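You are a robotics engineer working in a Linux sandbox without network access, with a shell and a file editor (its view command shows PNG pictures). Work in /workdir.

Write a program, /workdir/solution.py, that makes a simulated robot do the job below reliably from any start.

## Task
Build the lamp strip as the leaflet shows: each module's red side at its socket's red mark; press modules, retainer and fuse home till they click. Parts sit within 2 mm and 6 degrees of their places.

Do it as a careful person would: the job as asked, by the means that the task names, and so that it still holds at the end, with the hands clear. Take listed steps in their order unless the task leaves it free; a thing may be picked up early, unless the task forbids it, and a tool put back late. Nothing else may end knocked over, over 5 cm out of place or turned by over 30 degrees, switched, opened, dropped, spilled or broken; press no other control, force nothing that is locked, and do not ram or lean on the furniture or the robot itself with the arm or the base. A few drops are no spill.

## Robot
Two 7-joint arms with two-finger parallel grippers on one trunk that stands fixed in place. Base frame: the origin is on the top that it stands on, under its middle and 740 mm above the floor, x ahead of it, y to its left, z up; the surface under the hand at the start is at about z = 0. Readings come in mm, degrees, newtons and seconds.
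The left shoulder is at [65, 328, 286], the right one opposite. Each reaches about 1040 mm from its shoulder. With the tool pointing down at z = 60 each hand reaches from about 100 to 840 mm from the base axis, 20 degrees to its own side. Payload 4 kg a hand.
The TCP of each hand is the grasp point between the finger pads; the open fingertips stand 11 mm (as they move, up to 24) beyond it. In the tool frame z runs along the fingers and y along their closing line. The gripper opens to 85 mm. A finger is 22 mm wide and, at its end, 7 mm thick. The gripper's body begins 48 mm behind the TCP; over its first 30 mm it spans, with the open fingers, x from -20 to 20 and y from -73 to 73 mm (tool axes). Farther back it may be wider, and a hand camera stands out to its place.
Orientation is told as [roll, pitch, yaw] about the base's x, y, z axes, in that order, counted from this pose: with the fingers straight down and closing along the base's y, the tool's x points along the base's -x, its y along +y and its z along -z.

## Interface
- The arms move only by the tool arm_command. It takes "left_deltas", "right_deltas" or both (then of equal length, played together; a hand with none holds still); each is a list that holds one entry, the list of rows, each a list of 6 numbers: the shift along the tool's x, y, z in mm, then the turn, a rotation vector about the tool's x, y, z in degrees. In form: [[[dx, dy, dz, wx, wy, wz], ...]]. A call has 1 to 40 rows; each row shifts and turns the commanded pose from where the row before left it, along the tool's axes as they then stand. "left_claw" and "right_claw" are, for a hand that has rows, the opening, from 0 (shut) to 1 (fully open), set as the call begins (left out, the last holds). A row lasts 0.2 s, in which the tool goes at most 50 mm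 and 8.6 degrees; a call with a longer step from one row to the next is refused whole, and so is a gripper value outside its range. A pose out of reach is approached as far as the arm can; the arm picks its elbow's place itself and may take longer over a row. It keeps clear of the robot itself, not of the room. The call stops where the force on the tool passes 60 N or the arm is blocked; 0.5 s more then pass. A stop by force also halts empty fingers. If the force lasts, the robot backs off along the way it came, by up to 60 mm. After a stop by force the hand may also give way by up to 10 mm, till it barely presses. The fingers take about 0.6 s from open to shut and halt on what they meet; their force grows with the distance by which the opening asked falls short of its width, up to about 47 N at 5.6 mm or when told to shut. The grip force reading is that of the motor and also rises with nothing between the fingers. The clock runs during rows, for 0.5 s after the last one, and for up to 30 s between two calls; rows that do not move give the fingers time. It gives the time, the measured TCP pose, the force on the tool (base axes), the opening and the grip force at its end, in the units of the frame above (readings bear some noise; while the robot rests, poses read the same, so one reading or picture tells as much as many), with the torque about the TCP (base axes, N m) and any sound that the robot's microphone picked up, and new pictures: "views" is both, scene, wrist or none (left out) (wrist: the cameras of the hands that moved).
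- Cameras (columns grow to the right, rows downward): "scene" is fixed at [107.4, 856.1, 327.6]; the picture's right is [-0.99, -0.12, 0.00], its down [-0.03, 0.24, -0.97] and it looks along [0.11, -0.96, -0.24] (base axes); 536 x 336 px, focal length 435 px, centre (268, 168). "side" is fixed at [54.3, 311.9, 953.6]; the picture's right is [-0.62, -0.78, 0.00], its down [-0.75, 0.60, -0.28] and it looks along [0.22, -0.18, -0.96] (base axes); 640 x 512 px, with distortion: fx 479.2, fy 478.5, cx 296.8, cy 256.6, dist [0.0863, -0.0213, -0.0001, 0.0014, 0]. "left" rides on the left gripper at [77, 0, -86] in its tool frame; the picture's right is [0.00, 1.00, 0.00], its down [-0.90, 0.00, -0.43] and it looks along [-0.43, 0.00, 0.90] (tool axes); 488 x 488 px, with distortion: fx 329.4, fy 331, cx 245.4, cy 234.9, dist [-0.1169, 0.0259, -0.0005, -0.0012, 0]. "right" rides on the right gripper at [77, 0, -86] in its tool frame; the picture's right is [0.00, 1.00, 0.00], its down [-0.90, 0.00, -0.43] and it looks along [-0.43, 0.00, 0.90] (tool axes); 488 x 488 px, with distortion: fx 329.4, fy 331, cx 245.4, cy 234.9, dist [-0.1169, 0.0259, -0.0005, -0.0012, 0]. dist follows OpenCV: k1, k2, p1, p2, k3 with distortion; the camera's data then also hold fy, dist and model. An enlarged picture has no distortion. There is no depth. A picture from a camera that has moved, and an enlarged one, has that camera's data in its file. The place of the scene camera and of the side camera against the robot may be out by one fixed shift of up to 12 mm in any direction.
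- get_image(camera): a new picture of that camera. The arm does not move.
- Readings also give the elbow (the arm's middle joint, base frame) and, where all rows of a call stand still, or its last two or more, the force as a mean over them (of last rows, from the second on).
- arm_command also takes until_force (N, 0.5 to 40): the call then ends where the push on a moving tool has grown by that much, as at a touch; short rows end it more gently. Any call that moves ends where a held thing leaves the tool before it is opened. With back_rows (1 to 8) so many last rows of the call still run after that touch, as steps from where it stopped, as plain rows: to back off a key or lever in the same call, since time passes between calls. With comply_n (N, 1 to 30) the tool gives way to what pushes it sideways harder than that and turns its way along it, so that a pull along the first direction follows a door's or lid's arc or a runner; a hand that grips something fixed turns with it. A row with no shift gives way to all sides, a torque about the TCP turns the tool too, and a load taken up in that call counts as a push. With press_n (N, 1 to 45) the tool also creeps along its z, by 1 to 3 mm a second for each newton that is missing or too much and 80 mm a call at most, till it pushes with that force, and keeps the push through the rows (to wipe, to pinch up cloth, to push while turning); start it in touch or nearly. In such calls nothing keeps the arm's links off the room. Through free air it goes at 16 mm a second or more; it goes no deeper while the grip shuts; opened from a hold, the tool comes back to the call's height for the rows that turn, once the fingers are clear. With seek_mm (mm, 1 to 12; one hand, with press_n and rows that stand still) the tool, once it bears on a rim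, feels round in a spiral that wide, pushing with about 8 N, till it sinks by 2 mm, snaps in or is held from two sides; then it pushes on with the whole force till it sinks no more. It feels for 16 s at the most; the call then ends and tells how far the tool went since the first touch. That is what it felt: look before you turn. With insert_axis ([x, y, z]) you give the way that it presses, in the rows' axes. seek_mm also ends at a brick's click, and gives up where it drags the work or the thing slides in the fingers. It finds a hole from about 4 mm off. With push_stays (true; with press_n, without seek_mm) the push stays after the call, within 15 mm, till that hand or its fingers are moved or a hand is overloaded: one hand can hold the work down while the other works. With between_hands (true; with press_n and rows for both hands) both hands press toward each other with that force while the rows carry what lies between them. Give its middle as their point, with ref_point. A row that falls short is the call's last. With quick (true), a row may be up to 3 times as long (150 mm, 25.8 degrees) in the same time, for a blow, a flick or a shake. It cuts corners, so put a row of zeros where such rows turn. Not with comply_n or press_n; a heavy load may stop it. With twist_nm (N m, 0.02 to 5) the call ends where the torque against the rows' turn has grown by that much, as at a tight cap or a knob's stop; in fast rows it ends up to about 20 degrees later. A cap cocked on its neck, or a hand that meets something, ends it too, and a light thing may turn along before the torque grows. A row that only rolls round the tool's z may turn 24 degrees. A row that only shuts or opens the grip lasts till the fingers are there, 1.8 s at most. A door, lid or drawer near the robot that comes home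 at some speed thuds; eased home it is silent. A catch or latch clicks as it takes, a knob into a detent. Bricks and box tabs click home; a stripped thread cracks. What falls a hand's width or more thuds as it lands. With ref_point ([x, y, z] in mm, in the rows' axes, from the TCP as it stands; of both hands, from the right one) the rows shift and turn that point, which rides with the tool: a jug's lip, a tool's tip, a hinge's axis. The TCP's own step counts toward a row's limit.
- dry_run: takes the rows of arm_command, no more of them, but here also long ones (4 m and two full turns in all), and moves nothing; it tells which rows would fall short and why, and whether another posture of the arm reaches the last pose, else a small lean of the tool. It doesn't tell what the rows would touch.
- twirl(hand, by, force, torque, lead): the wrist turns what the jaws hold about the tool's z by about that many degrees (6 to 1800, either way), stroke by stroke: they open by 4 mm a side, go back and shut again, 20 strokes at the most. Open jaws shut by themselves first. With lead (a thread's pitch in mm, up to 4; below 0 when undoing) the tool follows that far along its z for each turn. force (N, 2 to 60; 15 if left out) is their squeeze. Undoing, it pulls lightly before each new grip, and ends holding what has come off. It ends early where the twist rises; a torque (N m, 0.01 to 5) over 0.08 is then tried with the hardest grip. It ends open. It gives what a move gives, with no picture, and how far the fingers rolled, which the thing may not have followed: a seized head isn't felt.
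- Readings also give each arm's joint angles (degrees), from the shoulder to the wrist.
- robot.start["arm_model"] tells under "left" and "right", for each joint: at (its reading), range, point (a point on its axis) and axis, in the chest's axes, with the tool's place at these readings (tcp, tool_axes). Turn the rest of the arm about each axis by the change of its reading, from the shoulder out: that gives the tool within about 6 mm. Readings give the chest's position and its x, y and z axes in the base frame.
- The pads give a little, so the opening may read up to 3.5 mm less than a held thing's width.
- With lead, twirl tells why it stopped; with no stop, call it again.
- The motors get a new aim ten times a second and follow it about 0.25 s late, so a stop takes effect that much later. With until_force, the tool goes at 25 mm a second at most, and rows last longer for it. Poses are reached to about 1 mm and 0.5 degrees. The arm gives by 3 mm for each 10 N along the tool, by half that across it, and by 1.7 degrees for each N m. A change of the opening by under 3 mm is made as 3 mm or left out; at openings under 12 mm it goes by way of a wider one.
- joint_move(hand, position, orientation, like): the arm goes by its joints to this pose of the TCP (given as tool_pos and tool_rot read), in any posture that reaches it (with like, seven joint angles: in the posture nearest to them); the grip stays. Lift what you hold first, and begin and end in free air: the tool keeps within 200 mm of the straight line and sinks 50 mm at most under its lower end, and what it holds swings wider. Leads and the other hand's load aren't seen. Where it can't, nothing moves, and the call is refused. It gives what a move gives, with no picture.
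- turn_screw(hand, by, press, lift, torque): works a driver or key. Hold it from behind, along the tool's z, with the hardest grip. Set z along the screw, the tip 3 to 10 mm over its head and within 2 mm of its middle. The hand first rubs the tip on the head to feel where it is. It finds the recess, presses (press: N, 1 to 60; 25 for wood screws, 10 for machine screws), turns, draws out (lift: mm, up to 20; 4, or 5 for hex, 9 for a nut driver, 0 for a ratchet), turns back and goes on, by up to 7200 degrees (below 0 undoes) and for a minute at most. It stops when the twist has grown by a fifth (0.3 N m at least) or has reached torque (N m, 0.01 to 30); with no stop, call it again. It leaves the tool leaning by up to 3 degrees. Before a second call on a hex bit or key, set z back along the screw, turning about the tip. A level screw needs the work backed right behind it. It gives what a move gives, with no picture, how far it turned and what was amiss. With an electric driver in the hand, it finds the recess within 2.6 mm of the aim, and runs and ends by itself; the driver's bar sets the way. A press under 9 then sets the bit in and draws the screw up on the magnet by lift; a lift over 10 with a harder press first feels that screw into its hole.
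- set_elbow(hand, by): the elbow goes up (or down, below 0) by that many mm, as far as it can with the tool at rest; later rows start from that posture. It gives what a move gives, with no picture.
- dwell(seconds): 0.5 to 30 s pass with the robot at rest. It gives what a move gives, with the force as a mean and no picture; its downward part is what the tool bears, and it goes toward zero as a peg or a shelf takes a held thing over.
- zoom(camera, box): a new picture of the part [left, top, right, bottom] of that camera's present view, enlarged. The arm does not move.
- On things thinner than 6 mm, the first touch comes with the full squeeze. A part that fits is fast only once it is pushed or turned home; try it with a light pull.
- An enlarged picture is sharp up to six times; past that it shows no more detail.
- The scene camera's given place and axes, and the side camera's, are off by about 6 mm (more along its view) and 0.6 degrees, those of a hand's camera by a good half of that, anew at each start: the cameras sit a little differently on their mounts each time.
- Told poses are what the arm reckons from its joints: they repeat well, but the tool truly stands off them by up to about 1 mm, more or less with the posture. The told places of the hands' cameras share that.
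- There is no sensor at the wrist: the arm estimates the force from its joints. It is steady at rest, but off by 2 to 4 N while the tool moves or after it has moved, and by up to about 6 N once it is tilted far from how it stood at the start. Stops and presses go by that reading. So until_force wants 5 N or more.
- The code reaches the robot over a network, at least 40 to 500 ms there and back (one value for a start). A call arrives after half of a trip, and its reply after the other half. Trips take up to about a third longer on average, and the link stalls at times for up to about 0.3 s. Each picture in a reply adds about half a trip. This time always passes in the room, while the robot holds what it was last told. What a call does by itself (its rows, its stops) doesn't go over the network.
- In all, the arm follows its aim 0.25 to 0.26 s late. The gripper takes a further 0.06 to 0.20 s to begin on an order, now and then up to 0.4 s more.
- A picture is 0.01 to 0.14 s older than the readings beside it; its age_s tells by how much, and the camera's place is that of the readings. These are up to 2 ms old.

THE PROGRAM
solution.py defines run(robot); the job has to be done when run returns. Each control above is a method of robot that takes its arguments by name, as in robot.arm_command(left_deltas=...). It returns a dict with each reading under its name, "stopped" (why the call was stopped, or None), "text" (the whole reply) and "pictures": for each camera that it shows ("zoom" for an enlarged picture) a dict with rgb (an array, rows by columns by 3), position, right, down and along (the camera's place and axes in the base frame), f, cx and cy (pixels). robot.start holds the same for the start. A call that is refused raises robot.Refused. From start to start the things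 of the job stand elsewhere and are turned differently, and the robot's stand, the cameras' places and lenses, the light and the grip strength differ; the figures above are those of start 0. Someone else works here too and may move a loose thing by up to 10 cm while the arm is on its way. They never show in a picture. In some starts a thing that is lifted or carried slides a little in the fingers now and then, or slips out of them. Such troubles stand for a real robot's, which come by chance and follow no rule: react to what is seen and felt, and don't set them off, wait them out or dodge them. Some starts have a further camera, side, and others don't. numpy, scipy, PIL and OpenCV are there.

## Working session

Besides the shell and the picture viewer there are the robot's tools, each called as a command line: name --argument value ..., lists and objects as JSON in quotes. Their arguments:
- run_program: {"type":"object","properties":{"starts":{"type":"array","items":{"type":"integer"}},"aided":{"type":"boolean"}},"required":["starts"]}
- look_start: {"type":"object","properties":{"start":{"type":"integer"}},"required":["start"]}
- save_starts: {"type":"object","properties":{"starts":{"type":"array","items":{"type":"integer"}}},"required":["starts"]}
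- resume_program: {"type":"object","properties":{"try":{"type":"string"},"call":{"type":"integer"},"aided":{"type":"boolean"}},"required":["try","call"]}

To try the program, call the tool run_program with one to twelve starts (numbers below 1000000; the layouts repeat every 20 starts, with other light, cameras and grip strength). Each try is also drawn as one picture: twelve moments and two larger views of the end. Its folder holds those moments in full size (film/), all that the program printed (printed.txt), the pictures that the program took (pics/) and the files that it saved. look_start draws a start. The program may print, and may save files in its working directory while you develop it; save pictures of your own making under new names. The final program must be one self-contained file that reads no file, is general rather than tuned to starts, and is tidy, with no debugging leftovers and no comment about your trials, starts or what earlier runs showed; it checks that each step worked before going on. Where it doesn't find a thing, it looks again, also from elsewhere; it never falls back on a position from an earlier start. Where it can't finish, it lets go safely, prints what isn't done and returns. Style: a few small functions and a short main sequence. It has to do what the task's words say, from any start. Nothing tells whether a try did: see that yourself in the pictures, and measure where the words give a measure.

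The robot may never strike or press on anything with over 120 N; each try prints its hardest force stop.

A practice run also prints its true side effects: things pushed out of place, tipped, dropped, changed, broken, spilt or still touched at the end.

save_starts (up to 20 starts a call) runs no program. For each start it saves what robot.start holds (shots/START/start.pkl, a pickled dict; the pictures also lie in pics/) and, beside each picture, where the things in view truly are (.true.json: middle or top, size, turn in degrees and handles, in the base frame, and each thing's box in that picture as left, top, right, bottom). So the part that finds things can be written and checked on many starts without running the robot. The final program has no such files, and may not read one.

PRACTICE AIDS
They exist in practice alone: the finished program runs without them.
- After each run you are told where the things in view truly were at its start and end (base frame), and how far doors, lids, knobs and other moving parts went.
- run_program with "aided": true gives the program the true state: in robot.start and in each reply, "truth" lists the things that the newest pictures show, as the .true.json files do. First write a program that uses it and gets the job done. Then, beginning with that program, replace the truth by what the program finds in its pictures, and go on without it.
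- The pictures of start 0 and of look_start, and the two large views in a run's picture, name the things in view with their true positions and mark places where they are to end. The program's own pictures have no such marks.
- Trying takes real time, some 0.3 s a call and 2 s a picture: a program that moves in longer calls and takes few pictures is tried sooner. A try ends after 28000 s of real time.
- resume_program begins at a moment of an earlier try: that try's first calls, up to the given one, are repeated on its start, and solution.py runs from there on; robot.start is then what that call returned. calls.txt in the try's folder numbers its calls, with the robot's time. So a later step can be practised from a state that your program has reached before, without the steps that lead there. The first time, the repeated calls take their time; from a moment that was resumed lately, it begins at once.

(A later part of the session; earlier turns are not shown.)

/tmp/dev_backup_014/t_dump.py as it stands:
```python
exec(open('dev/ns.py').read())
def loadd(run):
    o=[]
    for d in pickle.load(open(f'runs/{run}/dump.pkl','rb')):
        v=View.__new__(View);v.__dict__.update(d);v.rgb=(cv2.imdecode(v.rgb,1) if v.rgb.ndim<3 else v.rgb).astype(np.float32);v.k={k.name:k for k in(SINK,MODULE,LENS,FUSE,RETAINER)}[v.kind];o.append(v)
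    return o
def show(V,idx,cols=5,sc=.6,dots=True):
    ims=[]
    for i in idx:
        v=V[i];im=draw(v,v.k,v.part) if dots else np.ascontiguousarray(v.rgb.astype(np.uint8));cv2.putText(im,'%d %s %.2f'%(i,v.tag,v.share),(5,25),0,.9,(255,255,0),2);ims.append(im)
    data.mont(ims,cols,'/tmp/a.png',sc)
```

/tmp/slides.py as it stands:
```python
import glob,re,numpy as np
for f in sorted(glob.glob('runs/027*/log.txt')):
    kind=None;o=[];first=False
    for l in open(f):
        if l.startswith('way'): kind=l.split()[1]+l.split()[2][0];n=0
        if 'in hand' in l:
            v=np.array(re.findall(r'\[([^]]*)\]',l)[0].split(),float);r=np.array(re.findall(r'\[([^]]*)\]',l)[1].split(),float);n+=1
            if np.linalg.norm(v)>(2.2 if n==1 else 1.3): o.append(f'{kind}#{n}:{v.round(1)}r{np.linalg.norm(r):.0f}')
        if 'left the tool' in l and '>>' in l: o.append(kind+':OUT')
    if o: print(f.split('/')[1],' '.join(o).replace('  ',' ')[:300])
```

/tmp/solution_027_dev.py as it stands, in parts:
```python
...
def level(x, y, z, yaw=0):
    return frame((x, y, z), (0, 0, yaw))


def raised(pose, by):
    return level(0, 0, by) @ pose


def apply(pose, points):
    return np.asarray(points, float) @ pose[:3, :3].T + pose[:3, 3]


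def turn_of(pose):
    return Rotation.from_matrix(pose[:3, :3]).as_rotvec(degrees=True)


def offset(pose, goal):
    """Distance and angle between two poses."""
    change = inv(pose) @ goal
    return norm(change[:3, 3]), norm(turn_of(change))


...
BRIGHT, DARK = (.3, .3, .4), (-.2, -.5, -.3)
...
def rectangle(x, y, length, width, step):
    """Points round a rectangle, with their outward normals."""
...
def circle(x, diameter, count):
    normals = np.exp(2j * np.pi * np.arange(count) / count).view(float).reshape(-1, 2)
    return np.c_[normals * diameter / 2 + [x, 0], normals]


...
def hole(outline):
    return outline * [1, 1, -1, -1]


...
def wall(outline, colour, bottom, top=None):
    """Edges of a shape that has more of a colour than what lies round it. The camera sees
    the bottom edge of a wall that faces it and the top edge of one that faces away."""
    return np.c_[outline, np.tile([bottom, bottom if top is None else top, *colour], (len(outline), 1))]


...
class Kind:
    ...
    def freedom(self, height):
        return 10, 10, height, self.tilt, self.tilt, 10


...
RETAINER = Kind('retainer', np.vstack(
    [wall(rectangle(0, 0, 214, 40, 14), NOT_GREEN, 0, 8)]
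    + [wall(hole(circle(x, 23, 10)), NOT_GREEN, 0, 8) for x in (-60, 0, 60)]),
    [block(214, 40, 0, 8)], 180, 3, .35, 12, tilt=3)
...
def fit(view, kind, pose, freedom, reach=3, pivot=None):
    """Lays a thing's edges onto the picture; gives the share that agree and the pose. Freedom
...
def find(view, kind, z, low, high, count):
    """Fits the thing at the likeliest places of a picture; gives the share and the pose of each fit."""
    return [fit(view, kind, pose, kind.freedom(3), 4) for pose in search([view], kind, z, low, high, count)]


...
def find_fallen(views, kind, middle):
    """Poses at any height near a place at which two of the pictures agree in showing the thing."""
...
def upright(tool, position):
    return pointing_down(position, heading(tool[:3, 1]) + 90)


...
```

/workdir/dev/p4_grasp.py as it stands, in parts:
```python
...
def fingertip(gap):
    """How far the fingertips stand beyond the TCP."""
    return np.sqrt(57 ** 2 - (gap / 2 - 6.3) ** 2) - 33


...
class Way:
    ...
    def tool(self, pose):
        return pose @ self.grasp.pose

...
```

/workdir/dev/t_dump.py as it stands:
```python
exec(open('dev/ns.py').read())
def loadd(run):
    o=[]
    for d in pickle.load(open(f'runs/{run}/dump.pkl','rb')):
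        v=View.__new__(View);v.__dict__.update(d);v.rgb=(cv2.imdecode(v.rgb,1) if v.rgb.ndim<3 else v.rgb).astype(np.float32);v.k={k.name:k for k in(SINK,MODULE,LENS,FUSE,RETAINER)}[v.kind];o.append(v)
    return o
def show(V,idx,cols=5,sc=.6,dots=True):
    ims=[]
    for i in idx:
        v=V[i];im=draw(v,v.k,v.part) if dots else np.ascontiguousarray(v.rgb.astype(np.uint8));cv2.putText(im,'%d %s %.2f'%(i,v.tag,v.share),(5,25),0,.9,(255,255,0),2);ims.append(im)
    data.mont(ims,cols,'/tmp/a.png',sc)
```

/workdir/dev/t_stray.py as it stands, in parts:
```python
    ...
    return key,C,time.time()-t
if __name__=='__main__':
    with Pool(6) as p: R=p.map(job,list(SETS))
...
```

run_program --starts '[52,53,54,55,56,57,58,59,60,61,62,63]'

```text
start 52: the program ran to its end; ended at 519 s after 305 calls; force stops 0; side effects: none; picture: runs/027_start52/film.png
truly, at the start (base frame, mm): finned heat sink middle [245.0, -10.0, 40.0], turned -90.0 degrees; frosted lens middle [105.0, -125.0, 13.0], turned -26.0 degrees; frosted lens middle [352.0, -308.0, 19.0], turned 44.0 degrees; frosted lens middle [327.0, -159.0, 19.0], turned -157.0 degrees; white lamp module middle [188.0, 177.0, 16.0], turned -113.0 degrees; white lamp module middle [317.0, 284.0, 16.0], turned -49.0 degrees; white lamp module middle [419.0, 120.0, 16.0], turned -51.0 degrees; black lens retainer middle [365.0, -10.0, 22.0], turned -90.0 degrees; yellow blade fuse middle [436.0, -226.0, 11.0], turned -117.0 degrees; lamp strip leaflet middle [578.0, -31.0, 133.0], turned -88.0 degrees; lamp strip kit board middle [305.0, -10.0, 10.0], turned -90.0 degrees
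truly, at the end (base frame, mm): finned heat sink middle [243.0, -11.0, 40.0], turned -90.0 degrees; frosted lens middle [243.0, -52.0, 65.0], turned -50.0 degrees; frosted lens middle [243.0, 9.0, 65.0], turned 131.0 degrees; frosted lens middle [244.0, 69.0, 65.0], turned -115.0 degrees; white lamp module middle [243.0, 69.0, 48.0], turned -90.0 degrees; white lamp module middle [243.0, -51.0, 48.0], turned -90.0 degrees; white lamp module middle [243.0, 9.0, 48.0], turned -90.0 degrees; black lens retainer middle [243.0, 9.0, 66.0], turned -90.0 degrees; yellow blade fuse middle [244.0, -121.0, 55.0], turned -90.0 degrees; beige work t-shirt middle [325.0, 586.0, 41.0], its own corners (two of the hem, then the upper outer ends) [[189.0, 630.0, 2.0], [325.0, 605.0, 1.0], [239.0, 509.0, 3.0], [255.0, 665.0, 1.0]], the middle of its top edge [465.0, 577.0, 9.0], 13% lying open
The lamp strip is built.

start 53: the program ran to its end; ended at 516 s after 320 calls; force stops 0; side effects: none; picture: runs/027_start53/film.png
truly, at the start (base frame, mm): finned heat sink middle [295.0, 90.0, 40.0], turned -90.0 degrees; frosted lens middle [135.0, 19.0, 13.0], turned -10.0 degrees; frosted lens middle [461.0, -160.0, 19.0], turned -94.0 degrees; frosted lens middle [370.0, -56.0, 19.0], turned -176.0 degrees; white lamp module middle [294.0, 314.0, 16.0], turned 38.0 degrees; white lamp module middle [335.0, 372.0, 16.0], turned 178.0 degrees; white lamp module middle [385.0, 280.0, 16.0], turned -110.0 degrees; black lens retainer middle [415.0, 90.0, 22.0], turned -90.0 degrees; yellow blade fuse middle [426.0, -62.0, 11.0], turned 95.0 degrees; lamp strip leaflet middle [629.0, 72.0, 133.0], turned -89.0 degrees; lamp strip kit board middle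 [355.0, 90.0, 10.0], turned -90.0 degrees
truly, at the end (base frame, mm): finned heat sink middle [292.0, 91.0, 40.0], turned -90.0 degrees; frosted lens middle [293.0, 51.0, 65.0], turned 61.0 degrees; frosted lens middle [293.0, 170.0, 65.0], turned 21.0 degrees; frosted lens middle [293.0, 111.0, 65.0], turned -97.0 degrees; white lamp module middle [292.0, 51.0, 48.0], turned -90.0 degrees; white lamp module middle [292.0, 111.0, 48.0], turned -90.0 degrees; white lamp module middle [292.0, 171.0, 48.0], turned -90.0 degrees; black lens retainer middle [292.0, 111.0, 66.0], turned -90.0 degrees; yellow blade fuse middle [293.0, -20.0, 55.0], turned -90.0 degrees; beige work t-shirt middle [375.0, 686.0, 41.0], its own corners (two of the hem, then the upper outer ends) [[239.0, 730.0, 2.0], [375.0, 705.0, 1.0], [289.0, 609.0, 3.0], [305.0, 765.0, 1.0]], the middle of its top edge [515.0, 677.0, 9.0], 13% lying open
The lamp strip is built.

start 54: the program ran to its end; ended at 706 s after 377 calls; force stops 0; side effects: none; picture: runs/027_start54/film.png
truly, at the start (base frame, mm): finned heat sink middle [245.0, 140.0, 40.0], turned -90.0 degrees; frosted lens middle [166.0, 4.0, 19.0], turned -84.0 degrees; frosted lens middle [258.0, -206.0, 19.0], turned -100.0 degrees; frosted lens middle [246.0, -44.0, 19.0], turned -78.0 degrees; white lamp module middle [192.0, 333.0, 16.0], turned -11.0 degrees; white lamp module middle [298.0, 423.0, 16.0], turned 10.0 degrees; white lamp module middle [388.0, 361.0, 16.0], turned 69.0 degrees; black lens retainer middle [365.0, 140.0, 22.0], turned -90.0 degrees; yellow blade fuse middle [314.0, 58.0, 11.0], turned 3.0 degrees; beige work t-shirt middle [325.0, 736.0, 41.0], its own corners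 (two of the hem, then the upper outer ends) [[189.0, 780.0, 2.0], [325.0, 755.0, 1.0], [239.0, 659.0, 3.0], [255.0, 815.0, 1.0]], the middle of its top edge [465.0, 727.0, 9.0], 13% lying open; lamp strip leaflet middle [571.0, 116.0, 133.0], turned -89.0 degrees; lamp strip kit board middle [305.0, 140.0, 10.0], turned -90.0 degrees
truly, at the end (base frame, mm): finned heat sink middle [242.0, 137.0, 40.0], turned -89.0 degrees; frosted lens middle [241.0, 216.0, 65.0], turned -23.0 degrees; frosted lens middle [243.0, 96.0, 65.0], turned -116.0 degrees; frosted lens middle [242.0, 156.0, 65.0], turned -77.0 degrees; white lamp module middle [243.0, 97.0, 48.0], turned -90.0 degrees; white lamp module middle [242.0, 157.0, 48.0], turned -90.0 degrees; white lamp module middle [242.0, 217.0, 48.0], turned -89.0 degrees; black lens retainer middle [242.0, 157.0, 66.0], turned -89.0 degrees; yellow blade fuse middle [244.0, 26.0, 55.0], turned -89.0 degrees; beige work t-shirt middle [325.0, 736.0, 41.0], its own corners (two of the hem, then the upper outer ends) [[189.0, 780.0, 2.0], [325.0, 755.0, 1.0], [239.0, 659.0, 3.0], [255.0, 815.0, 1.0]], the middle of its top edge [465.0, 727.0, 9.0], 13% lying open
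The lamp strip is built.

start 55: the program ran to its end; ended at 571 s after 357 calls; force stops 0; side effects: none; picture: runs/027_start55/film.png
truly, at the start (base frame, mm): finned heat sink middle [245.0, 140.0, 40.0], turned -90.0 degrees; frosted lens middle [233.0, -129.0, 19.0], turned 55.0 degrees; frosted lens middle [351.0, -106.0, 19.0], turned 12.0 degrees; frosted lens middle [420.0, -17.0, 19.0], turned 92.0 degrees; white lamp module middle [141.0, 303.0, 14.0], turned 53.0 degrees; white lamp module middle [248.0, 439.0, 16.0], turned -57.0 degrees; white lamp module middle [333.0, 282.0, 16.0], turned -129.0 degrees; black lens retainer middle [365.0, 140.0, 22.0], turned -90.0 degrees; yellow blade fuse middle [297.0, -8.0, 11.0], turned 99.0 degrees; lamp strip leaflet middle [585.0, 148.0, 133.0], turned -89.0 degrees; lamp strip kit board middle [305.0, 140.0, 10.0], turned -90.0 degrees; beige work t-shirt middle [325.0, 736.0, 41.0], its own corners (two of the hem, then the upper outer ends) [[189.0, 780.0, 2.0], [325.0, 755.0, 1.0], [239.0, 659.0, 3.0], [255.0, 815.0, 1.0]], the middle of its top edge [465.0, 727.0, 9.0], 13% lying open
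truly, at the end (base frame, mm): finned heat sink middle [244.0, 136.0, 40.0], turned -90.0 degrees; frosted lens middle [245.0, 95.0, 65.0], turned 98.0 degrees; frosted lens middle [244.0, 156.0, 65.0], turned 16.0 degrees; frosted lens middle [244.0, 216.0, 65.0], turned 122.0 degrees; white lamp module middle [244.0, 96.0, 48.0], turned -90.0 degrees; white lamp module middle [244.0, 156.0, 48.0], turned -90.0 degrees; white lamp module middle [244.0, 216.0, 48.0], turned -90.0 degrees; black lens retainer middle [244.0, 156.0, 66.0], turned -90.0 degrees; yellow blade fuse middle [245.0, 25.0, 55.0], turned -90.0 degrees; beige work t-shirt middle [325.0, 736.0, 41.0], its own corners (two of the hem, then the upper outer ends) [[189.0, 780.0, 2.0], [325.0, 755.0, 1.0], [239.0, 659.0, 3.0], [255.0, 815.0, 1.0]], the middle of its top edge [465.0, 727.0, 9.0], 13% lying open
The lamp strip is built.

start 56: the program ran to its end; ended at 634 s after 323 calls; force stops 0; side effects: none; picture: runs/027_start56/film.png
truly, at the start (base frame, mm): finned heat sink middle [248.0, -6.0, 40.0], turned -89.0 degrees; frosted lens middle [212.0, -332.0, 19.0], turned 111.0 degrees; frosted lens middle [423.0, -274.0, 19.0], turned -138.0 degrees; frosted lens middle [430.0, -217.0, 19.0], turned -11.0 degrees; white lamp module middle [180.0, 231.0, 16.0], turned 30.0 degrees; white lamp module middle [238.0, 259.0, 16.0], turned -4.0 degrees; white lamp module middle [310.0, 162.0, 16.0], turned -152.0 degrees; black lens retainer middle [368.0, -4.0, 22.0], turned -89.0 degrees; yellow blade fuse middle [421.0, -40.0, 11.0], turned -136.0 degrees; lamp strip leaflet middle [581.0, -21.0, 133.0], turned -90.0 degrees; lamp strip kit board middle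 [308.0, -5.0, 10.0], turned -89.0 degrees
truly, at the end (base frame, mm): finned heat sink middle [246.0, -7.0, 40.0], turned -89.0 degrees; frosted lens middle [246.0, -47.0, 65.0], turned 44.0 degrees; frosted lens middle [246.0, 13.0, 65.0], turned -81.0 degrees; frosted lens middle [245.0, 73.0, 65.0], turned 43.0 degrees; white lamp module middle [246.0, -47.0, 48.0], turned -89.0 degrees; white lamp module middle [245.0, 13.0, 48.0], turned -89.0 degrees; white lamp module middle [244.0, 73.0, 48.0], turned -89.0 degrees; black lens retainer middle [245.0, 13.0, 66.0], turned -89.0 degrees; yellow blade fuse middle [247.0, -117.0, 55.0], turned -89.0 degrees; beige work t-shirt middle [325.0, 586.0, 41.0], its own corners (two of the hem, then the upper outer ends) [[189.0, 630.0, 2.0], [325.0, 605.0, 1.0], [239.0, 509.0, 3.0], [255.0, 665.0, 1.0]], the middle of its top edge [464.0, 577.0, 9.0], 13% lying open
Trouble: the module has been moved
The lamp strip is built.

start 57: the program ran to its end; ended at 580 s after 333 calls; force stops 0; side effects: none; picture: runs/027_start57/film.png
truly, at the start (base frame, mm): finned heat sink middle [246.0, -67.0, 40.0], turned -91.0 degrees; frosted lens middle [144.0, -116.0, 13.0], turned -28.0 degrees; frosted lens middle [304.0, -301.0, 19.0], turned 162.0 degrees; frosted lens middle [311.0, -231.0, 19.0], turned -33.0 degrees; white lamp module middle [174.0, 48.0, 16.0], turned -72.0 degrees; white lamp module middle [248.0, 202.0, 16.0], turned -6.0 degrees; white lamp module middle [357.0, 73.0, 16.0], turned -22.0 degrees; black lens retainer middle [366.0, -68.0, 22.0], turned -91.0 degrees; yellow blade fuse middle [441.0, -163.0, 11.0], turned -87.0 degrees; lamp strip leaflet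 middle [582.0, -86.0, 133.0], turned -92.0 degrees; lamp strip kit board middle [306.0, -68.0, 10.0], turned -91.0 degrees
truly, at the end (base frame, mm): finned heat sink middle [291.0, -37.0, 40.0], turned -92.0 degrees; frosted lens middle [295.0, 43.0, 65.0], turned -61.0 degrees; frosted lens middle [289.0, -77.0, 65.0], turned 90.0 degrees; frosted lens middle [292.0, -17.0, 65.0], turned -49.0 degrees; white lamp module middle [294.0, 43.0, 48.0], turned -93.0 degrees; white lamp module middle [292.0, -17.0, 48.0], turned -92.0 degrees; white lamp module middle [289.0, -77.0, 48.0], turned -92.0 degrees; black lens retainer middle [292.0, -17.0, 66.0], turned -93.0 degrees; yellow blade fuse middle [286.0, -147.0, 55.0], turned -93.0 degrees; beige work t-shirt middle [325.0, 536.0, 41.0], its own corners (two of the hem, then the upper outer ends) [[189.0, 580.0, 2.0], [325.0, 555.0, 1.0], [239.0, 459.0, 3.0], [255.0, 615.0, 1.0]], the middle of its top edge [465.0, 527.0, 9.0], 13% lying open
Trouble: the views of the left camera do not agree
The lamp strip is built.

start 58: the program ran to its end; ended at 557 s after 300 calls; force stops 0; side effects: none; picture: runs/027_start58/film.png
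truly, at the start (base frame, mm): finned heat sink middle [245.0, -10.0, 40.0], turned -90.0 degrees; frosted lens middle [172.0, -177.0, 19.0], turned -73.0 degrees; frosted lens middle [394.0, -254.0, 19.0], turned -88.0 degrees; frosted lens middle [313.0, -87.0, 19.0], turned 104.0 degrees; white lamp module middle [223.0, 239.0, 16.0], turned -166.0 degrees; white lamp module middle [289.0, 267.0, 16.0], turned -38.0 degrees; white lamp module middle [312.0, 116.0, 16.0], turned -105.0 degrees; black lens retainer middle [365.0, -10.0, 22.0], turned -90.0 degrees; yellow blade fuse middle [258.0, -197.0, 11.0], turned -15.0 degrees; lamp strip leaflet middle [582.0, -25.0, 133.0], turned -91.0 degrees; lamp strip kit board middle [305.0, -10.0, 10.0], turned -90.0 degrees
truly, at the end (base frame, mm): finned heat sink middle [243.0, -12.0, 40.0], turned -90.0 degrees; frosted lens middle [244.0, -52.0, 65.0], turned -82.0 degrees; frosted lens middle [243.0, 8.0, 65.0], turned 27.0 degrees; frosted lens middle [243.0, 68.0, 65.0], turned -165.0 degrees; white lamp module middle [243.0, 68.0, 48.0], turned -90.0 degrees; white lamp module middle [243.0, -52.0, 48.0], turned -90.0 degrees; white lamp module middle [243.0, 8.0, 48.0], turned -90.0 degrees; black lens retainer middle [243.0, 8.0, 66.0], turned -90.0 degrees; yellow blade fuse middle [244.0, -122.0, 55.0], turned -90.0 degrees; beige work t-shirt middle [325.0, 586.0, 41.0], its own corners (two of the hem, then the upper outer ends) [[189.0, 630.0, 2.0], [325.0, 605.0, 1.0], [239.0, 509.0, 3.0], [255.0, 665.0, 1.0]], the middle of its top edge [465.0, 577.0, 9.0], 13% lying open
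The lamp strip is built.

start 59: the program ran to its end; ended at 622 s after 324 calls; force stops 0; side effects: none; picture: runs/027_start59/film.png
truly, at the start (base frame, mm): finned heat sink middle [245.0, 140.0, 40.0], turned -90.0 degrees; frosted lens middle [102.0, 132.0, 13.0], turned -51.0 degrees; frosted lens middle [443.0, -103.0, 19.0], turned 10.0 degrees; frosted lens middle [438.0, 11.0, 19.0], turned 113.0 degrees; white lamp module middle [215.0, 330.0, 16.0], turned -90.0 degrees; white lamp module middle [263.0, 377.0, 16.0], turned 13.0 degrees; white lamp module middle [438.0, 285.0, 16.0], turned 170.0 degrees; black lens retainer middle [365.0, 140.0, 22.0], turned -90.0 degrees; yellow blade fuse middle [303.0, 195.0, 11.0], turned -8.0 degrees; beige work t-shirt middle [325.0, 736.0, 41.0], its own corners (two of the hem, then the upper outer ends) [[189.0, 780.0, 2.0], [325.0, 755.0, 1.0], [239.0, 659.0, 3.0], [255.0, 815.0, 1.0]], the middle of its top edge [465.0, 727.0, 9.0], 13% lying open; lamp strip leaflet middle [575.0, 140.0, 133.0], turned -90.0 degrees; lamp strip kit board middle [305.0, 140.0, 10.0], turned -90.0 degrees
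truly, at the end (base frame, mm): finned heat sink middle [243.0, 139.0, 40.0], turned -90.0 degrees; frosted lens middle [243.0, 219.0, 65.0], turned -37.0 degrees; frosted lens middle [244.0, 99.0, 65.0], turned 64.0 degrees; frosted lens middle [244.0, 159.0, 65.0], turned 144.0 degrees; white lamp module middle [243.0, 219.0, 48.0], turned -90.0 degrees; white lamp module middle [244.0, 99.0, 48.0], turned -90.0 degrees; white lamp module middle [243.0, 159.0, 48.0], turned -89.0 degrees; black lens retainer middle [243.0, 159.0, 66.0], turned -90.0 degrees; yellow blade fuse middle [244.0, 29.0, 55.0], turned -90.0 degrees; beige work t-shirt middle [325.0, 736.0, 41.0], its own corners (two of the hem, then the upper outer ends) [[189.0, 780.0, 2.0], [325.0, 755.0, 1.0], [239.0, 659.0, 3.0], [255.0, 815.0, 1.0]], the middle of its top edge [465.0, 727.0, 9.0], 13% lying open
The lamp strip is built.

start 60: the program ran to its end; ended at 612 s after 333 calls; force stops 0; side effects: none; picture: runs/027_start60/film.png
truly, at the start (base frame, mm): finned heat sink middle [245.0, 90.0, 40.0], turned -90.0 degrees; frosted lens middle [209.0, -243.0, 19.0], turned 52.0 degrees; frosted lens middle [381.0, -147.0, 19.0], turned 8.0 degrees; frosted lens middle [426.0, -9.0, 19.0], turned -58.0 degrees; white lamp module middle [170.0, 295.0, 16.0], turned 132.0 degrees; white lamp module middle [288.0, 364.0, 16.0], turned 86.0 degrees; white lamp module middle [385.0, 285.0, 16.0], turned -154.0 degrees; black lens retainer middle [365.0, 90.0, 22.0], turned -90.0 degrees; yellow blade fuse middle [443.0, -118.0, 11.0], turned 47.0 degrees; lamp strip leaflet middle [586.0, 71.0, 133.0], turned -89.0 degrees; lamp strip kit board middle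 [305.0, 90.0, 10.0], turned -90.0 degrees
truly, at the end (base frame, mm): finned heat sink middle [243.0, 86.0, 40.0], turned -90.0 degrees; frosted lens middle [244.0, 45.0, 65.0], turned -1.0 degrees; frosted lens middle [244.0, 106.0, 65.0], turned -3.0 degrees; frosted lens middle [243.0, 165.0, 65.0], turned 31.0 degrees; white lamp module middle [243.0, 46.0, 48.0], turned -90.0 degrees; white lamp module middle [243.0, 106.0, 48.0], turned -90.0 degrees; white lamp module middle [243.0, 166.0, 48.0], turned -90.0 degrees; black lens retainer middle [243.0, 106.0, 66.0], turned -90.0 degrees; yellow blade fuse middle [243.0, -24.0, 55.0], turned -90.0 degrees; beige work t-shirt middle [325.0, 686.0, 41.0], its own corners (two of the hem, then the upper outer ends) [[189.0, 730.0, 2.0], [325.0, 705.0, 1.0], [239.0, 609.0, 3.0], [255.0, 765.0, 1.0]], the middle of its top edge [465.0, 677.0, 9.0], 13% lying open
The lamp strip is built.

start 61: the program ran to its end; ended at 579 s after 343 calls; force stops 0; side effects: none; picture: runs/027_start61/film.png
truly, at the start (base frame, mm): finned heat sink middle [295.0, 140.0, 40.0], turned -90.0 degrees; frosted lens middle [174.0, 34.0, 13.0], turned 3.0 degrees; frosted lens middle [348.0, -132.0, 19.0], turned -90.0 degrees; frosted lens middle [296.0, -45.0, 19.0], turned 41.0 degrees; white lamp module middle [230.0, 253.0, 16.0], turned -179.0 degrees; white lamp module middle [357.0, 385.0, 16.0], turned -93.0 degrees; white lamp module middle [443.0, 343.0, 16.0], turned 67.0 degrees; black lens retainer middle [415.0, 140.0, 22.0], turned -90.0 degrees; yellow blade fuse middle [486.0, -81.0, 11.0], turned 63.0 degrees; lamp strip kit board middle [355.0, 140.0, 10.0], turned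 -90.0 degrees; lamp strip leaflet middle [631.0, 94.0, 133.0], turned -90.0 degrees; beige work t-shirt middle [375.0, 736.0, 41.0], its own corners (two of the hem, then the upper outer ends) [[239.0, 780.0, 2.0], [375.0, 755.0, 1.0], [289.0, 659.0, 3.0], [305.0, 815.0, 1.0]], the middle of its top edge [515.0, 727.0, 9.0], 13% lying open
truly, at the end (base frame, mm): finned heat sink middle [292.0, 139.0, 40.0], turned -90.0 degrees; frosted lens middle [292.0, 220.0, 65.0], turned 35.0 degrees; frosted lens middle [293.0, 99.0, 65.0], turned -49.0 degrees; frosted lens middle [293.0, 160.0, 65.0], turned 40.0 degrees; white lamp module middle [293.0, 219.0, 48.0], turned -90.0 degrees; white lamp module middle [292.0, 99.0, 48.0], turned -90.0 degrees; white lamp module middle [293.0, 159.0, 48.0], turned -90.0 degrees; black lens retainer middle [293.0, 159.0, 66.0], turned -90.0 degrees; yellow blade fuse middle [293.0, 29.0, 55.0], turned -90.0 degrees; beige work t-shirt middle [375.0, 736.0, 41.0], its own corners (two of the hem, then the upper outer ends) [[239.0, 780.0, 2.0], [375.0, 755.0, 1.0], [289.0, 659.0, 3.0], [305.0, 815.0, 1.0]], the middle of its top edge [515.0, 727.0, 9.0], 13% lying open
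Trouble: the module has been moved
The lamp strip is built.

start 62: the program ran to its end; ended at 636 s after 364 calls; force stops 0; side effects: none; picture: runs/027_start62/film.png
truly, at the start (base frame, mm): finned heat sink middle [245.0, 90.0, 40.0], turned -90.0 degrees; frosted lens middle [54.0, -94.0, 13.0], turned -40.0 degrees; frosted lens middle [303.0, -190.0, 19.0], turned 178.0 degrees; frosted lens middle [309.0, 172.0, 19.0], turned -168.0 degrees; white lamp module middle [174.0, 193.0, 16.0], turned 85.0 degrees; white lamp module middle [210.0, 323.0, 16.0], turned -124.0 degrees; white lamp module middle [355.0, 307.0, 16.0], turned -58.0 degrees; black lens retainer middle [365.0, 90.0, 22.0], turned -90.0 degrees; yellow blade fuse middle [399.0, -100.0, 11.0], turned -86.0 degrees; lamp strip leaflet middle [589.0, 103.0, 133.0], turned -90.0 degrees; lamp strip kit board middle [305.0, 90.0, 10.0], turned -90.0 degrees; beige work t-shirt middle [325.0, 686.0, 41.0], its own corners (two of the hem, then the upper outer ends) [[189.0, 730.0, 2.0], [325.0, 705.0, 1.0], [239.0, 609.0, 3.0], [255.0, 765.0, 1.0]], the middle of its top edge [465.0, 677.0, 9.0], 13% lying open
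truly, at the end (base frame, mm): finned heat sink middle [244.0, 87.0, 40.0], turned -90.0 degrees; frosted lens middle [244.0, 47.0, 65.0], turned -131.0 degrees; frosted lens middle [244.0, 107.0, 65.0], turned -134.0 degrees; frosted lens middle [244.0, 166.0, 65.0], turned -78.0 degrees; white lamp module middle [244.0, 107.0, 48.0], turned -90.0 degrees; white lamp module middle [244.0, 47.0, 48.0], turned -90.0 degrees; white lamp module middle [244.0, 167.0, 48.0], turned -90.0 degrees; black lens retainer middle [244.0, 107.0, 66.0], turned -90.0 degrees; yellow blade fuse middle [244.0, -23.0, 55.0], turned -90.0 degrees; beige work t-shirt middle [325.0, 686.0, 41.0], its own corners (two of the hem, then the upper outer ends) [[189.0, 730.0, 2.0], [325.0, 705.0, 1.0], [239.0, 609.0, 3.0], [255.0, 765.0, 1.0]], the middle of its top edge [465.0, 677.0, 9.0], 13% lying open
Trouble: no hand can take the fuse
Trouble: no hand can take the fuse
Trouble: the fuse has been moved
The lamp strip is built.

start 63: the program ran to its end; ended at 538 s after 311 calls; force stops 0; side effects: none; picture: runs/027_start63/film.png
truly, at the start (base frame, mm): finned heat sink middle [297.0, 51.0, 40.0], turned -89.0 degrees; frosted lens middle [267.0, -249.0, 19.0], turned -157.0 degrees; frosted lens middle [400.0, -233.0, 19.0], turned 166.0 degrees; frosted lens middle [335.0, -157.0, 19.0], turned -15.0 degrees; white lamp module middle [230.0, 308.0, 16.0], turned 99.0 degrees; white lamp module middle [291.0, 329.0, 16.0], turned 177.0 degrees; white lamp module middle [412.0, 207.0, 16.0], turned -19.0 degrees; black lens retainer middle [417.0, 53.0, 22.0], turned -89.0 degrees; yellow blade fuse middle [488.0, -138.0, 11.0], turned 134.0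 degrees; lamp strip leaflet middle [625.0, 40.0, 133.0], turned -90.0 degrees; lamp strip kit board middle [357.0, 52.0, 10.0], turned -89.0 degrees
truly, at the end (base frame, mm): finned heat sink middle [294.0, 51.0, 40.0], turned -89.0 degrees; frosted lens middle [294.0, 71.0, 65.0], turned -166.0 degrees; frosted lens middle [294.0, 11.0, 65.0], turned 160.0 degrees; frosted lens middle [293.0, 131.0, 65.0], turned -54.0 degrees; white lamp module middle [294.0, 71.0, 48.0], turned -89.0 degrees; white lamp module middle [293.0, 131.0, 48.0], turned -89.0 degrees; white lamp module middle [294.0, 11.0, 48.0], turned -89.0 degrees; black lens retainer middle [294.0, 71.0, 66.0], turned -89.0 degrees; yellow blade fuse middle [296.0, -59.0, 55.0], turned -89.0 degrees; beige work t-shirt middle [375.0, 636.0, 41.0], its own corners (two of the hem, then the upper outer ends) [[239.0, 680.0, 2.0], [375.0, 655.0, 1.0], [289.0, 559.0, 3.0], [305.0, 715.0, 1.0]], the middle of its top edge [515.0, 627.0, 9.0], 13% lying open
The lamp strip is built.
```

```bash
cd /workdir; cp solution.py /tmp/solution_027_dev.py; head -22 runs/027_start57/log.txt | grep -v "^found" | cut -c1-150; echo; awk '/^way retainer/{p=1} p' runs/027_start62/log.txt | grep -v "in hand\|miss\|hover" | cut -c1-260 | awk '/try/{t++; if(t>3&&t%30)next} /DRY/{d++; if(d>3&&d%30)next} 1' | head -60; sed -i 's/01\[3-6\]/027/; s/+glob.glob(.runs\/02\[0-2\]\*\/log.txt.)//' /tmp/slides.py; python3 /tmp/slides.py
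```

```text
located heat sink 0.97 [244.9 -65.3  45.5] -90.8 moved 0.64
located heat sink 0.97 [243.5 -68.7  45.6] -90.9 moved 3.61
located heat sink 0.95 [293.8 -35.8  45.5] -92.7 moved 60.09
mount left [18.  -0.8 82.9] [ 0.31 -8.61 19.41] [272.4 -62.1 -29.8] 0.32
TROUBLE the views of the left camera do not agree at 86.4

way retainer True right cost 1.36 [54 54] [365.  89.  21.] [244. 107.  62.] lean 0 [54. 47.  0. 91.  1. 43. 35.] [67. 38.  0. 99. -0. 43. 23.]
located retainer 0.61 [364.4  90.8  17.4] 90.1 moved 2.16
  gap 39.9 56.0 [1.3, -0.5, 2.8]
located heat sink 0.55 [243.2  89.   37.6] -89.7 moved 1.85
     >> 436.9 stopped in row 13 (right hand): the force on the tool changed by as much as was asked []
  touch [-0.1   0.09  1.93] [-0.35  0.51  0.09] [1.7, -0.9, 2.4]
     >> 440.2 None ['heard: snap']
  press [-3.1, -13.3, 44.2] 39.6 [ 1.06 -0.38 -1.2 ]
TROUBLE no hand can take the fuse at 446.6
found fuse False [398.2 -94.2   2.6] 8
found stand False [ 365.8 -109.5    3.5] 0
TROUBLE no hand can take the fuse at 470.1
found fuse False [397.3 -94.3   8.6] 8
found stand False [ 363.8 -109.2    6.2] 0
  try right 18.16
way fuse False right cost 18.16 [46 46] [397. -94.   9.] [ 375. -180.    6.] lean 0 [ 35.  38.   0. 113.   1.  30. -28.] [ 25.  35.   0. 124.   0.  21.  65.]
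located fuse 1.0 [397.8 -93.4   5.8] 8.4 moved 1.12
TROUBLE the fuse has been moved at 525.6
found fuse False [400.2 -37.3   5.2] 8
found stand False [ 365.7 -109.5    3.3] 0
  try left 12.31
way fuse False left cost 12.31 [43 43] [400. -37.   5.] [ 329. -182.    6.] lean 0 [47. 45.  0. 97. -1. 37. 35.] [62. 53.  0. 77.  0. 51. 58.]
located fuse 1.0 [399.8 -38.7   7.9] 7.5 moved 1.46
  gap 28.7 55.6 [0.8, -0.2, 2.3]
     >> 588.6 stopped in row 4 (left hand): the force on the tool changed by as much as was asked []
  try left 11.24
way fuse True left cost 11.24 [43 43] [ 329. -182.    6.] [244. -17.  60.] lean 60 [ 33.  63.   0.  95. -81.  61. 156.] [70. 50.  0. 83. 10. 76. 15.]
located fuse 1.0 [ 330.5 -181.     7.8] -30.1 moved 1.43
  gap 28.7 55.4 [-1.5, -3.0, -1.1]
located heat sink 0.63 [243.8  85.8  39.5] -90.2 moved 2.21
     >> 622.2 stopped in row 12 (left hand): the force on the tool changed by as much as was asked []
  touch [ 0.22 -0.3   3.04] [ 0.3   0.09 -0.06] [1.6, 3.1, 0.9]
     >> 625.4 None ['heard: snap']
  press [-0.2, 6.4, 44.5] 28.7 [ 1.01 -2.4  -5.93]
027_start52 retainerT#3:[-0.1 -1.  1.5]r2 retainerT#4:[ 0.1 0.6 -1.8]r2
027_start53 moduleT#3:[ 0.  0.1 -3.7]r0
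027_start54 retainerT#4:[ 0.2 -0.  1.8]r1 retainerT#6:[-0.6 0.2 3.8]r2 retainerT#7:[ 0.  0. -4.9]r0 retainerT#8:[ 0.1 -0.5 -5.1]r4 retainerT#11:[ 0.2 -0.2 1.8]r1 retainerT#12:[-0.7 -0.5 -4.1]r1 retainerT#15:[0.1 0.2 2. ]r1 retainerT#17:[-0.2 -1.7 -3. ]r4 retainerT#18:[-0.5 1.3 1.2]r2
027_start57 lensT#1:[-0.3 0.5 -2.2]r0
027_start58 fuseT#5:[-0.  0.  1.4]r0
027_start59 moduleT#2:[-0.3 0. -3.4]r0
027_start61 retainerT#4:[-0.3 1.1 0.9]r1 retainerT#5:[ 0.3 -1. -0.9]r1
027_start63 retainerT#6:[ 0.3 0.4 -1.6]r1
```

```bash
cd /workdir; awk '/^way retainer/{p=1} /^way fuse/{p=0} p' runs/027_start54/log.txt | cut -c1-120 | sed 's/  */ /g' | head -48; cat > /tmp/v.py <<'EOF'
exec(open('dev/t_dump.py').read())
V=loadd('027_start54')
I=[i for i,v in enumerate(V) if v.tag=='hand' and v.kind=='retainer']
show(V,[I[k] for k in (0,2,3,5,7,len(I)-2)],3,.9)
EOF
python3 /tmp/v.py
```

```text
way retainer True right cost 1.37 [54 54] [367. 140. 20.] [245. 159. 62.] lean 0 [57. 50. 0. 81. 1. 48. 32.] [69. 43
located retainer 0.52 [365.7 139.5 17.2] 90.3 moved 1.38
 hover 0.47 [2.23 0.43] [365.56 139.71 16.27]
 hover 0.47 [0.37 0.49] [365.44 139.22 16.06]
 gap 40.0 49.1 [0.1, 0.2, 1.6]
 in hand 0.5 [ 0.01 -0.49 -0.23] [ 0.78 -0.16 0. ]
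located heat sink 0.54 [244.6 138.6 36.6] -89.7 moved 0.71
 in hand 0.52 [ 0.17 -0.07 0.64] [0.24 0.73 0.15]
 in hand 0.27 [0.36 0.36 0.74] [0.18 0.82 0.14]
 miss [ 0.68 -0.56 2.48] [ 1.09 0.16 -0.15]
 in hand 0.26 [ 0.16 -0.01 1.8 ] [-0.13 1.16 0.18]
 miss [0.04 0.3 2.2 ] [ 0.94 -0.09 0.05]
 in hand 0.36 [-0.05 0.65 -0.63] [0.4 0.8 0.14]
 miss [ 0.51 0.96 -0.81] [ 1.02 0.17 -0.1 ]
 in hand 0.29 [-0.57 0.23 3.79] [-0.38 1.63 -0.48]
 miss [-0.88 0.26 3.8 ] [ 1.64 -0.28 0.42]
 >> 570.4 stopped in row 10 (right hand): the force on the tool changed by as much as was asked []
 in hand 0.17 [ 0.01 0. -4.9 ] [-0. -0. -0.]
 touch [ 0.11 0.59 11.23] [ 2.18 -0.36 0.12] [2.9, 1.4, 1.5]
located heat sink 0.56 [243.1 136.7 36.6] -89.1 moved 2.44
 in hand 0.44 [ 0.1 -0.52 -5.11] [ 0.37 -4.36 0.1 ]
 in hand 0.33 [ 0.12 -0. 0.01] [ 0.08 -0.17 -0. ]
 miss [ 0.65 -1.29 3.12] [-0.08 0.06 -0.12]
 in hand 0.32 [0.14 0.16 0.52] [0.31 1.1 0.02]
 miss [0.78 0.49 0.23] [ 1.03 0.42 -0.08]
 in hand 0.27 [ 0.2 -0.21 1.82] [ 0.06 -1.02 -0.06]
 miss [-0.12 -0.16 2.23] [-0.9 -0.22 -0.1 ]
 in hand 0.36 [-0.67 -0.46 -4.06] [-0.1 -1.46 -0.24]
 miss [-1.03 -1.21 -3.78] [-1.54 0.03 0.53]
 >> 585.0 stopped in row 7 (right hand): the force on the tool changed by as much as was asked []
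 in hand 0.38 [ 0.01 0. -0.06] [ 0. 0. -0.02]
 touch [ 0.18 -0.58 9.52] [-0.9 -0.28 0.51] [0.5, -0.3, -0.2]
located heat sink 0.55 [243.2 136.7 36.5] -89.1 moved 0.11
 in hand 0.52 [-0.07 0.05 0.28] [-0.25 0.63 -0.16]
 in hand 0.29 [0.14 0.19 2.05] [-0.55 -0.37 0.53]
 miss [ 0.44 -1.14 4.91] [ 0.06 -0.42 -0.46]
 in hand 0.3 [0.44 0.43 0.28] [0.42 2.9 0.07]
 miss [ 0.62 0.14 -0.42] [2.96 0.09 0.05]
 in hand 0.24 [-0.23 -1.68 -3. ] [-0.84 -4.15 -0.23]
 miss [-0.64 -1. -2.68] [-4.38 -0.59 0.13]
 in hand 0.23 [-0.51 1.33 1.15] [ 0.15 2.18 -0.68]
 miss [-0.87 0.64 1.25] [ 2.09 -0.08 0.91]
 >> 601.0 stopped in row 13 (right hand): the force on the tool changed by as much as was asked []
 in hand 0.29 [-0. -0.01 0.18] [-0. -0. 0.01]
 touch [0.09 1.05 3.7 ] [1.71 0.04 0.57] [-0.4, 1.5, 1.8]
 >> 604.7 None ['heard: snap']
 press [-4.0, -16.2, 44.4] 39.6 [-0.72 2.73 0.18]
 try right 13.99
```

View /tmp/a.png

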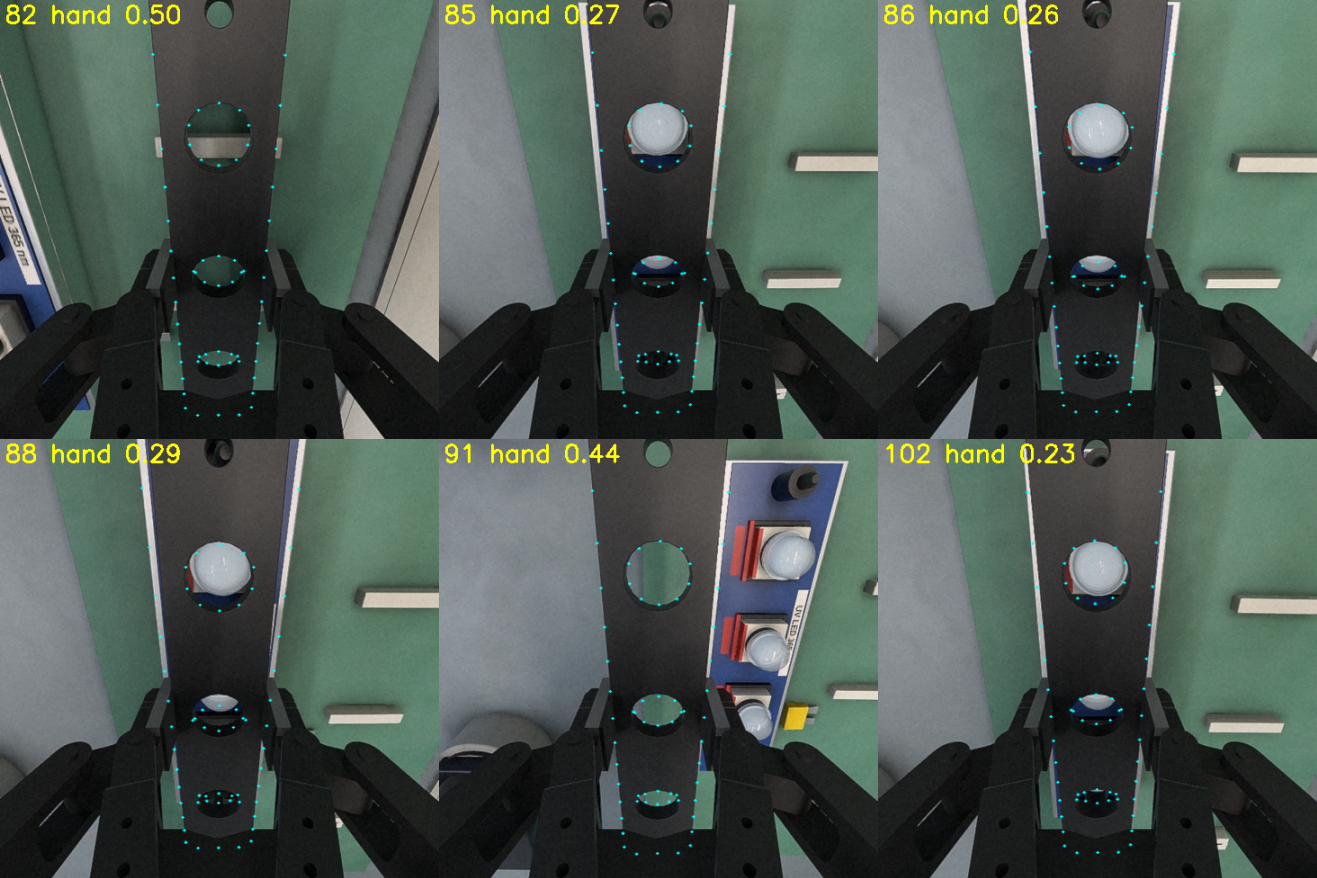

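```bash
cd /workdir; cat > dev/t_heldret.py <<'EOF'
exec(open('dev/t_dump.py').read())
S=[]
for r in sorted(glob.glob('runs/027_start*')):
    V=[v for v in loadd(r[5:]) if v.tag=='hand' and v.kind=='retainer']
    S.append((r[-2:],V[:7]))
def model(c,step=14,n=10,pegs=False,ch=None):
    e=[wall(rectangle(0,0,214,40,step),c,0,8)]+[wall(hole(circle(x,23,n)),ch or c,0,8) for x in (-60,0,60)]
    if pegs: e+=[wall(hole(circle(x,8,8)),ch or c,0,8) for x in (-96,96)]
    return replace(RETAINER,edges=np.vstack(e))
def test(name,K,freedom=(3,1,3,1.5,6,1.5)):
    E=[];SH=[]
    for s,V in S:
        ref=None
        for i,v in enumerate(V):
            former=v.part if ref is None else v.tool@ref
            pads=upright(v.tool,apply(v.tool,(0,0,fingertip(40)-4)))
            fits=[fit(v,K,raised(former,-sl),freedom,1.5,pads) for sl in (0,2,4,6,8,-2,-4)]
            sh,P=max(fits,key=lambda m:m[0]-offset(m[1],former)[0]/100)
            if i<2: ref=inv(v.tool)@P
            else: d=inv(former)@P;E.append(np.r_[d[:3,3],turn_of(d)]);SH.append(sh)
    E=np.abs(E);print(name,'share %.2f/%.2f'%(np.mean(SH),min(SH)),'mean',E.mean(0),'max',E.max(0),flush=True)
if __name__=='__main__':
    test('now',RETAINER)
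    for c in [DARK,(0,-.5,-.7),(.8,-.8,-.6),(1.2,-.8,-.6)]: test(str(c),model(c,7,16,True))
EOF
time python3 dev/t_heldret.py
```

```text
now share 0.43/0.26 mean [0.26 0.1  0.4  0.28 0.37 0.08] max [1.34 0.46 1.94 0.84 2.81 0.47]
(-0.2, -0.5, -0.3) share 0.47/0.33 mean [0.21 0.1  0.52 0.35 0.27 0.07] max [0.7  0.38 2.57 1.03 0.92 0.4 ]
(0, -0.5, -0.7) share 0.48/0.33 mean [0.2  0.1  0.53 0.33 0.28 0.07] max [0.52 0.38 2.51 1.15 1.02 0.39]
(0.8, -0.8, -0.6) share 0.48/0.38 mean [0.19 0.09 0.43 0.3  0.28 0.06] max [0.39 0.33 1.26 1.13 1.   0.2 ]
(1.2, -0.8, -0.6) share 0.48/0.36 mean [0.16 0.05 0.22 0.22 0.18 0.04] max [0.35 0.17 0.57 0.87 0.46 0.14]
real	1m31.691s
user	1m29.896s
sys	0m0.927s
```

```bash
cd /workdir; cat > /tmp/t5.py <<'EOF'
exec(open('dev/t_heldret.py').read().split("if __name__")[0])
for c in eval(sys.argv[1]): test(str(c),model(c,7,16,True))
EOF
python3 /tmp/t5.py "[(1.4,-.8,-.6),(1.6,-1.1,-.7),(1.6,-1.4,-.4)]" & python3 /tmp/t5.py "[(1.3,-.6,-.9),(2,-1.3,-.9),(1.3,-1.3,0)]"; wait
```

```text
(1.4, -0.8, -0.6) share 0.44/0.31 mean [0.15 0.08 0.39 0.28 0.33 0.06] max [0.69 0.47 1.43 1.02 1.96 0.36]
(1.3, -0.6, -0.9) share 0.48/0.39 mean [0.17 0.04 0.22 0.22 0.17 0.04] max [0.34 0.14 0.59 0.94 0.44 0.12]
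(1.6, -1.1, -0.7) share 0.48/0.39 mean [0.17 0.04 0.21 0.2  0.15 0.04] max [0.37 0.15 0.59 0.71 0.4  0.13]
(2, -1.3, -0.9) share 0.49/0.41 mean [0.17 0.04 0.23 0.2  0.16 0.04] max [0.33 0.14 0.59 0.62 0.41 0.13]
(1.6, -1.4, -0.4) share 0.48/0.36 mean [0.16 0.06 0.26 0.22 0.17 0.04] max [0.34 0.2  0.65 0.63 0.43 0.14]
(1.3, -1.3, 0) share 0.40/0.25 mean [0.14 0.08 0.35 0.26 0.3  0.06] max [0.56 0.58 1.45 0.81 1.85 0.35]
```

```bash
cd /workdir; cat > /tmp/t6.py <<'EOF'
exec(open('dev/t_heldret.py').read().split("if __name__")[0].split("S=[]")[0]+"def model"+open('dev/t_heldret.py').read().split("def model")[1].split("def test")[0])
K=model((1.6,-1.1,-.7),8,14,True) if sys.argv[1]=='new' else RETAINER
o=[]
for r in sorted(glob.glob('runs/027_start*'))[::2]+['runs/020_start39']:
    A=loadd(r[5:]);V=[v for v in A if v.tag=='survey'];V=V[-4:] if '020' in r else V[4:8]
    if '020' in r:
        P=find_fallen(V,K,np.array([245,140.]));o.append('fallen '+str([p[:3,3].round() for p in P[:3]]))
        o.append(str([round(fit(v,K,level(245,159,63,90),K.freedom(3),4)[0],2) for v in V]));continue
    M=sorted([m for v in V for m in find(v,K,18,(0,-480),(560,560),8)],key=lambda m:-m[0])
    false=[m[0] for m in M if norm(m[1][:2,3]-M[0][1][:2,3])>20]
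    L=[fit(v,K,v.part,K.freedom(5),2) for v in A if v.kind=='retainer' and v.tag in('locate','hover')]
    o.append('%s %.2f z%.0f false %.2f | '%(r[-2:],M[0][0],M[0][1][2,3],false[0])+' '.join('%.2f z%.1f'%(s,p[2,3]) for s,p in L))
print(sys.argv[1],len(K.edges));print('\n'.join(o))
EOF
python3 /tmp/t6.py old > /tmp/o1 & python3 /tmp/t6.py new > /tmp/o2; wait; cat /tmp/o1 /tmp/o2
```

```text
old 66
52 0.86 z20 false 0.58 | 0.56 z19.1 0.48 z18.3 0.48 z18.5
54 0.85 z20 false 0.56 | 0.52 z17.2 0.48 z16.2 0.47 z16.0
56 0.83 z20 false 0.58 | 0.55 z17.9 0.52 z17.7 0.50 z17.8
58 0.77 z20 false 0.53 | 0.52 z18.5 0.48 z18.1 0.50 z17.7
60 0.85 z20 false 0.61 | 0.70 z18.5 0.55 z17.5 0.61 z17.8
62 0.88 z21 false 0.59 | 0.62 z17.4 0.58 z17.1
fallen [array([246., 159.,  70.]), array([246., 159.,  66.]), array([243., 159.,  62.])]
[np.float64(0.47), np.float64(0.55), np.float64(0.41), np.float64(0.53)]
new 122
52 0.71 z20 false 0.50 | 0.57 z19.0 0.49 z18.1 0.52 z18.3
54 0.71 z20 false 0.47 | 0.56 z16.4 0.48 z15.9 0.48 z15.9
56 0.72 z20 false 0.50 | 0.54 z18.2 0.49 z17.6 0.52 z17.6
58 0.71 z20 false 0.48 | 0.48 z18.7 0.49 z18.0 0.52 z17.8
60 0.75 z19 false 0.52 | 0.64 z18.4 0.56 z17.5 0.60 z17.7
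62 0.73 z19 false 0.53 | 0.66 z17.9 0.58 z17.1
fallen [array([246., 159.,  62.]), array([246., 159.,  66.]), array([246., 159.,  70.])]
[np.float64(0.52), np.float64(0.61), np.float64(0.62), np.float64(0.57)]
```

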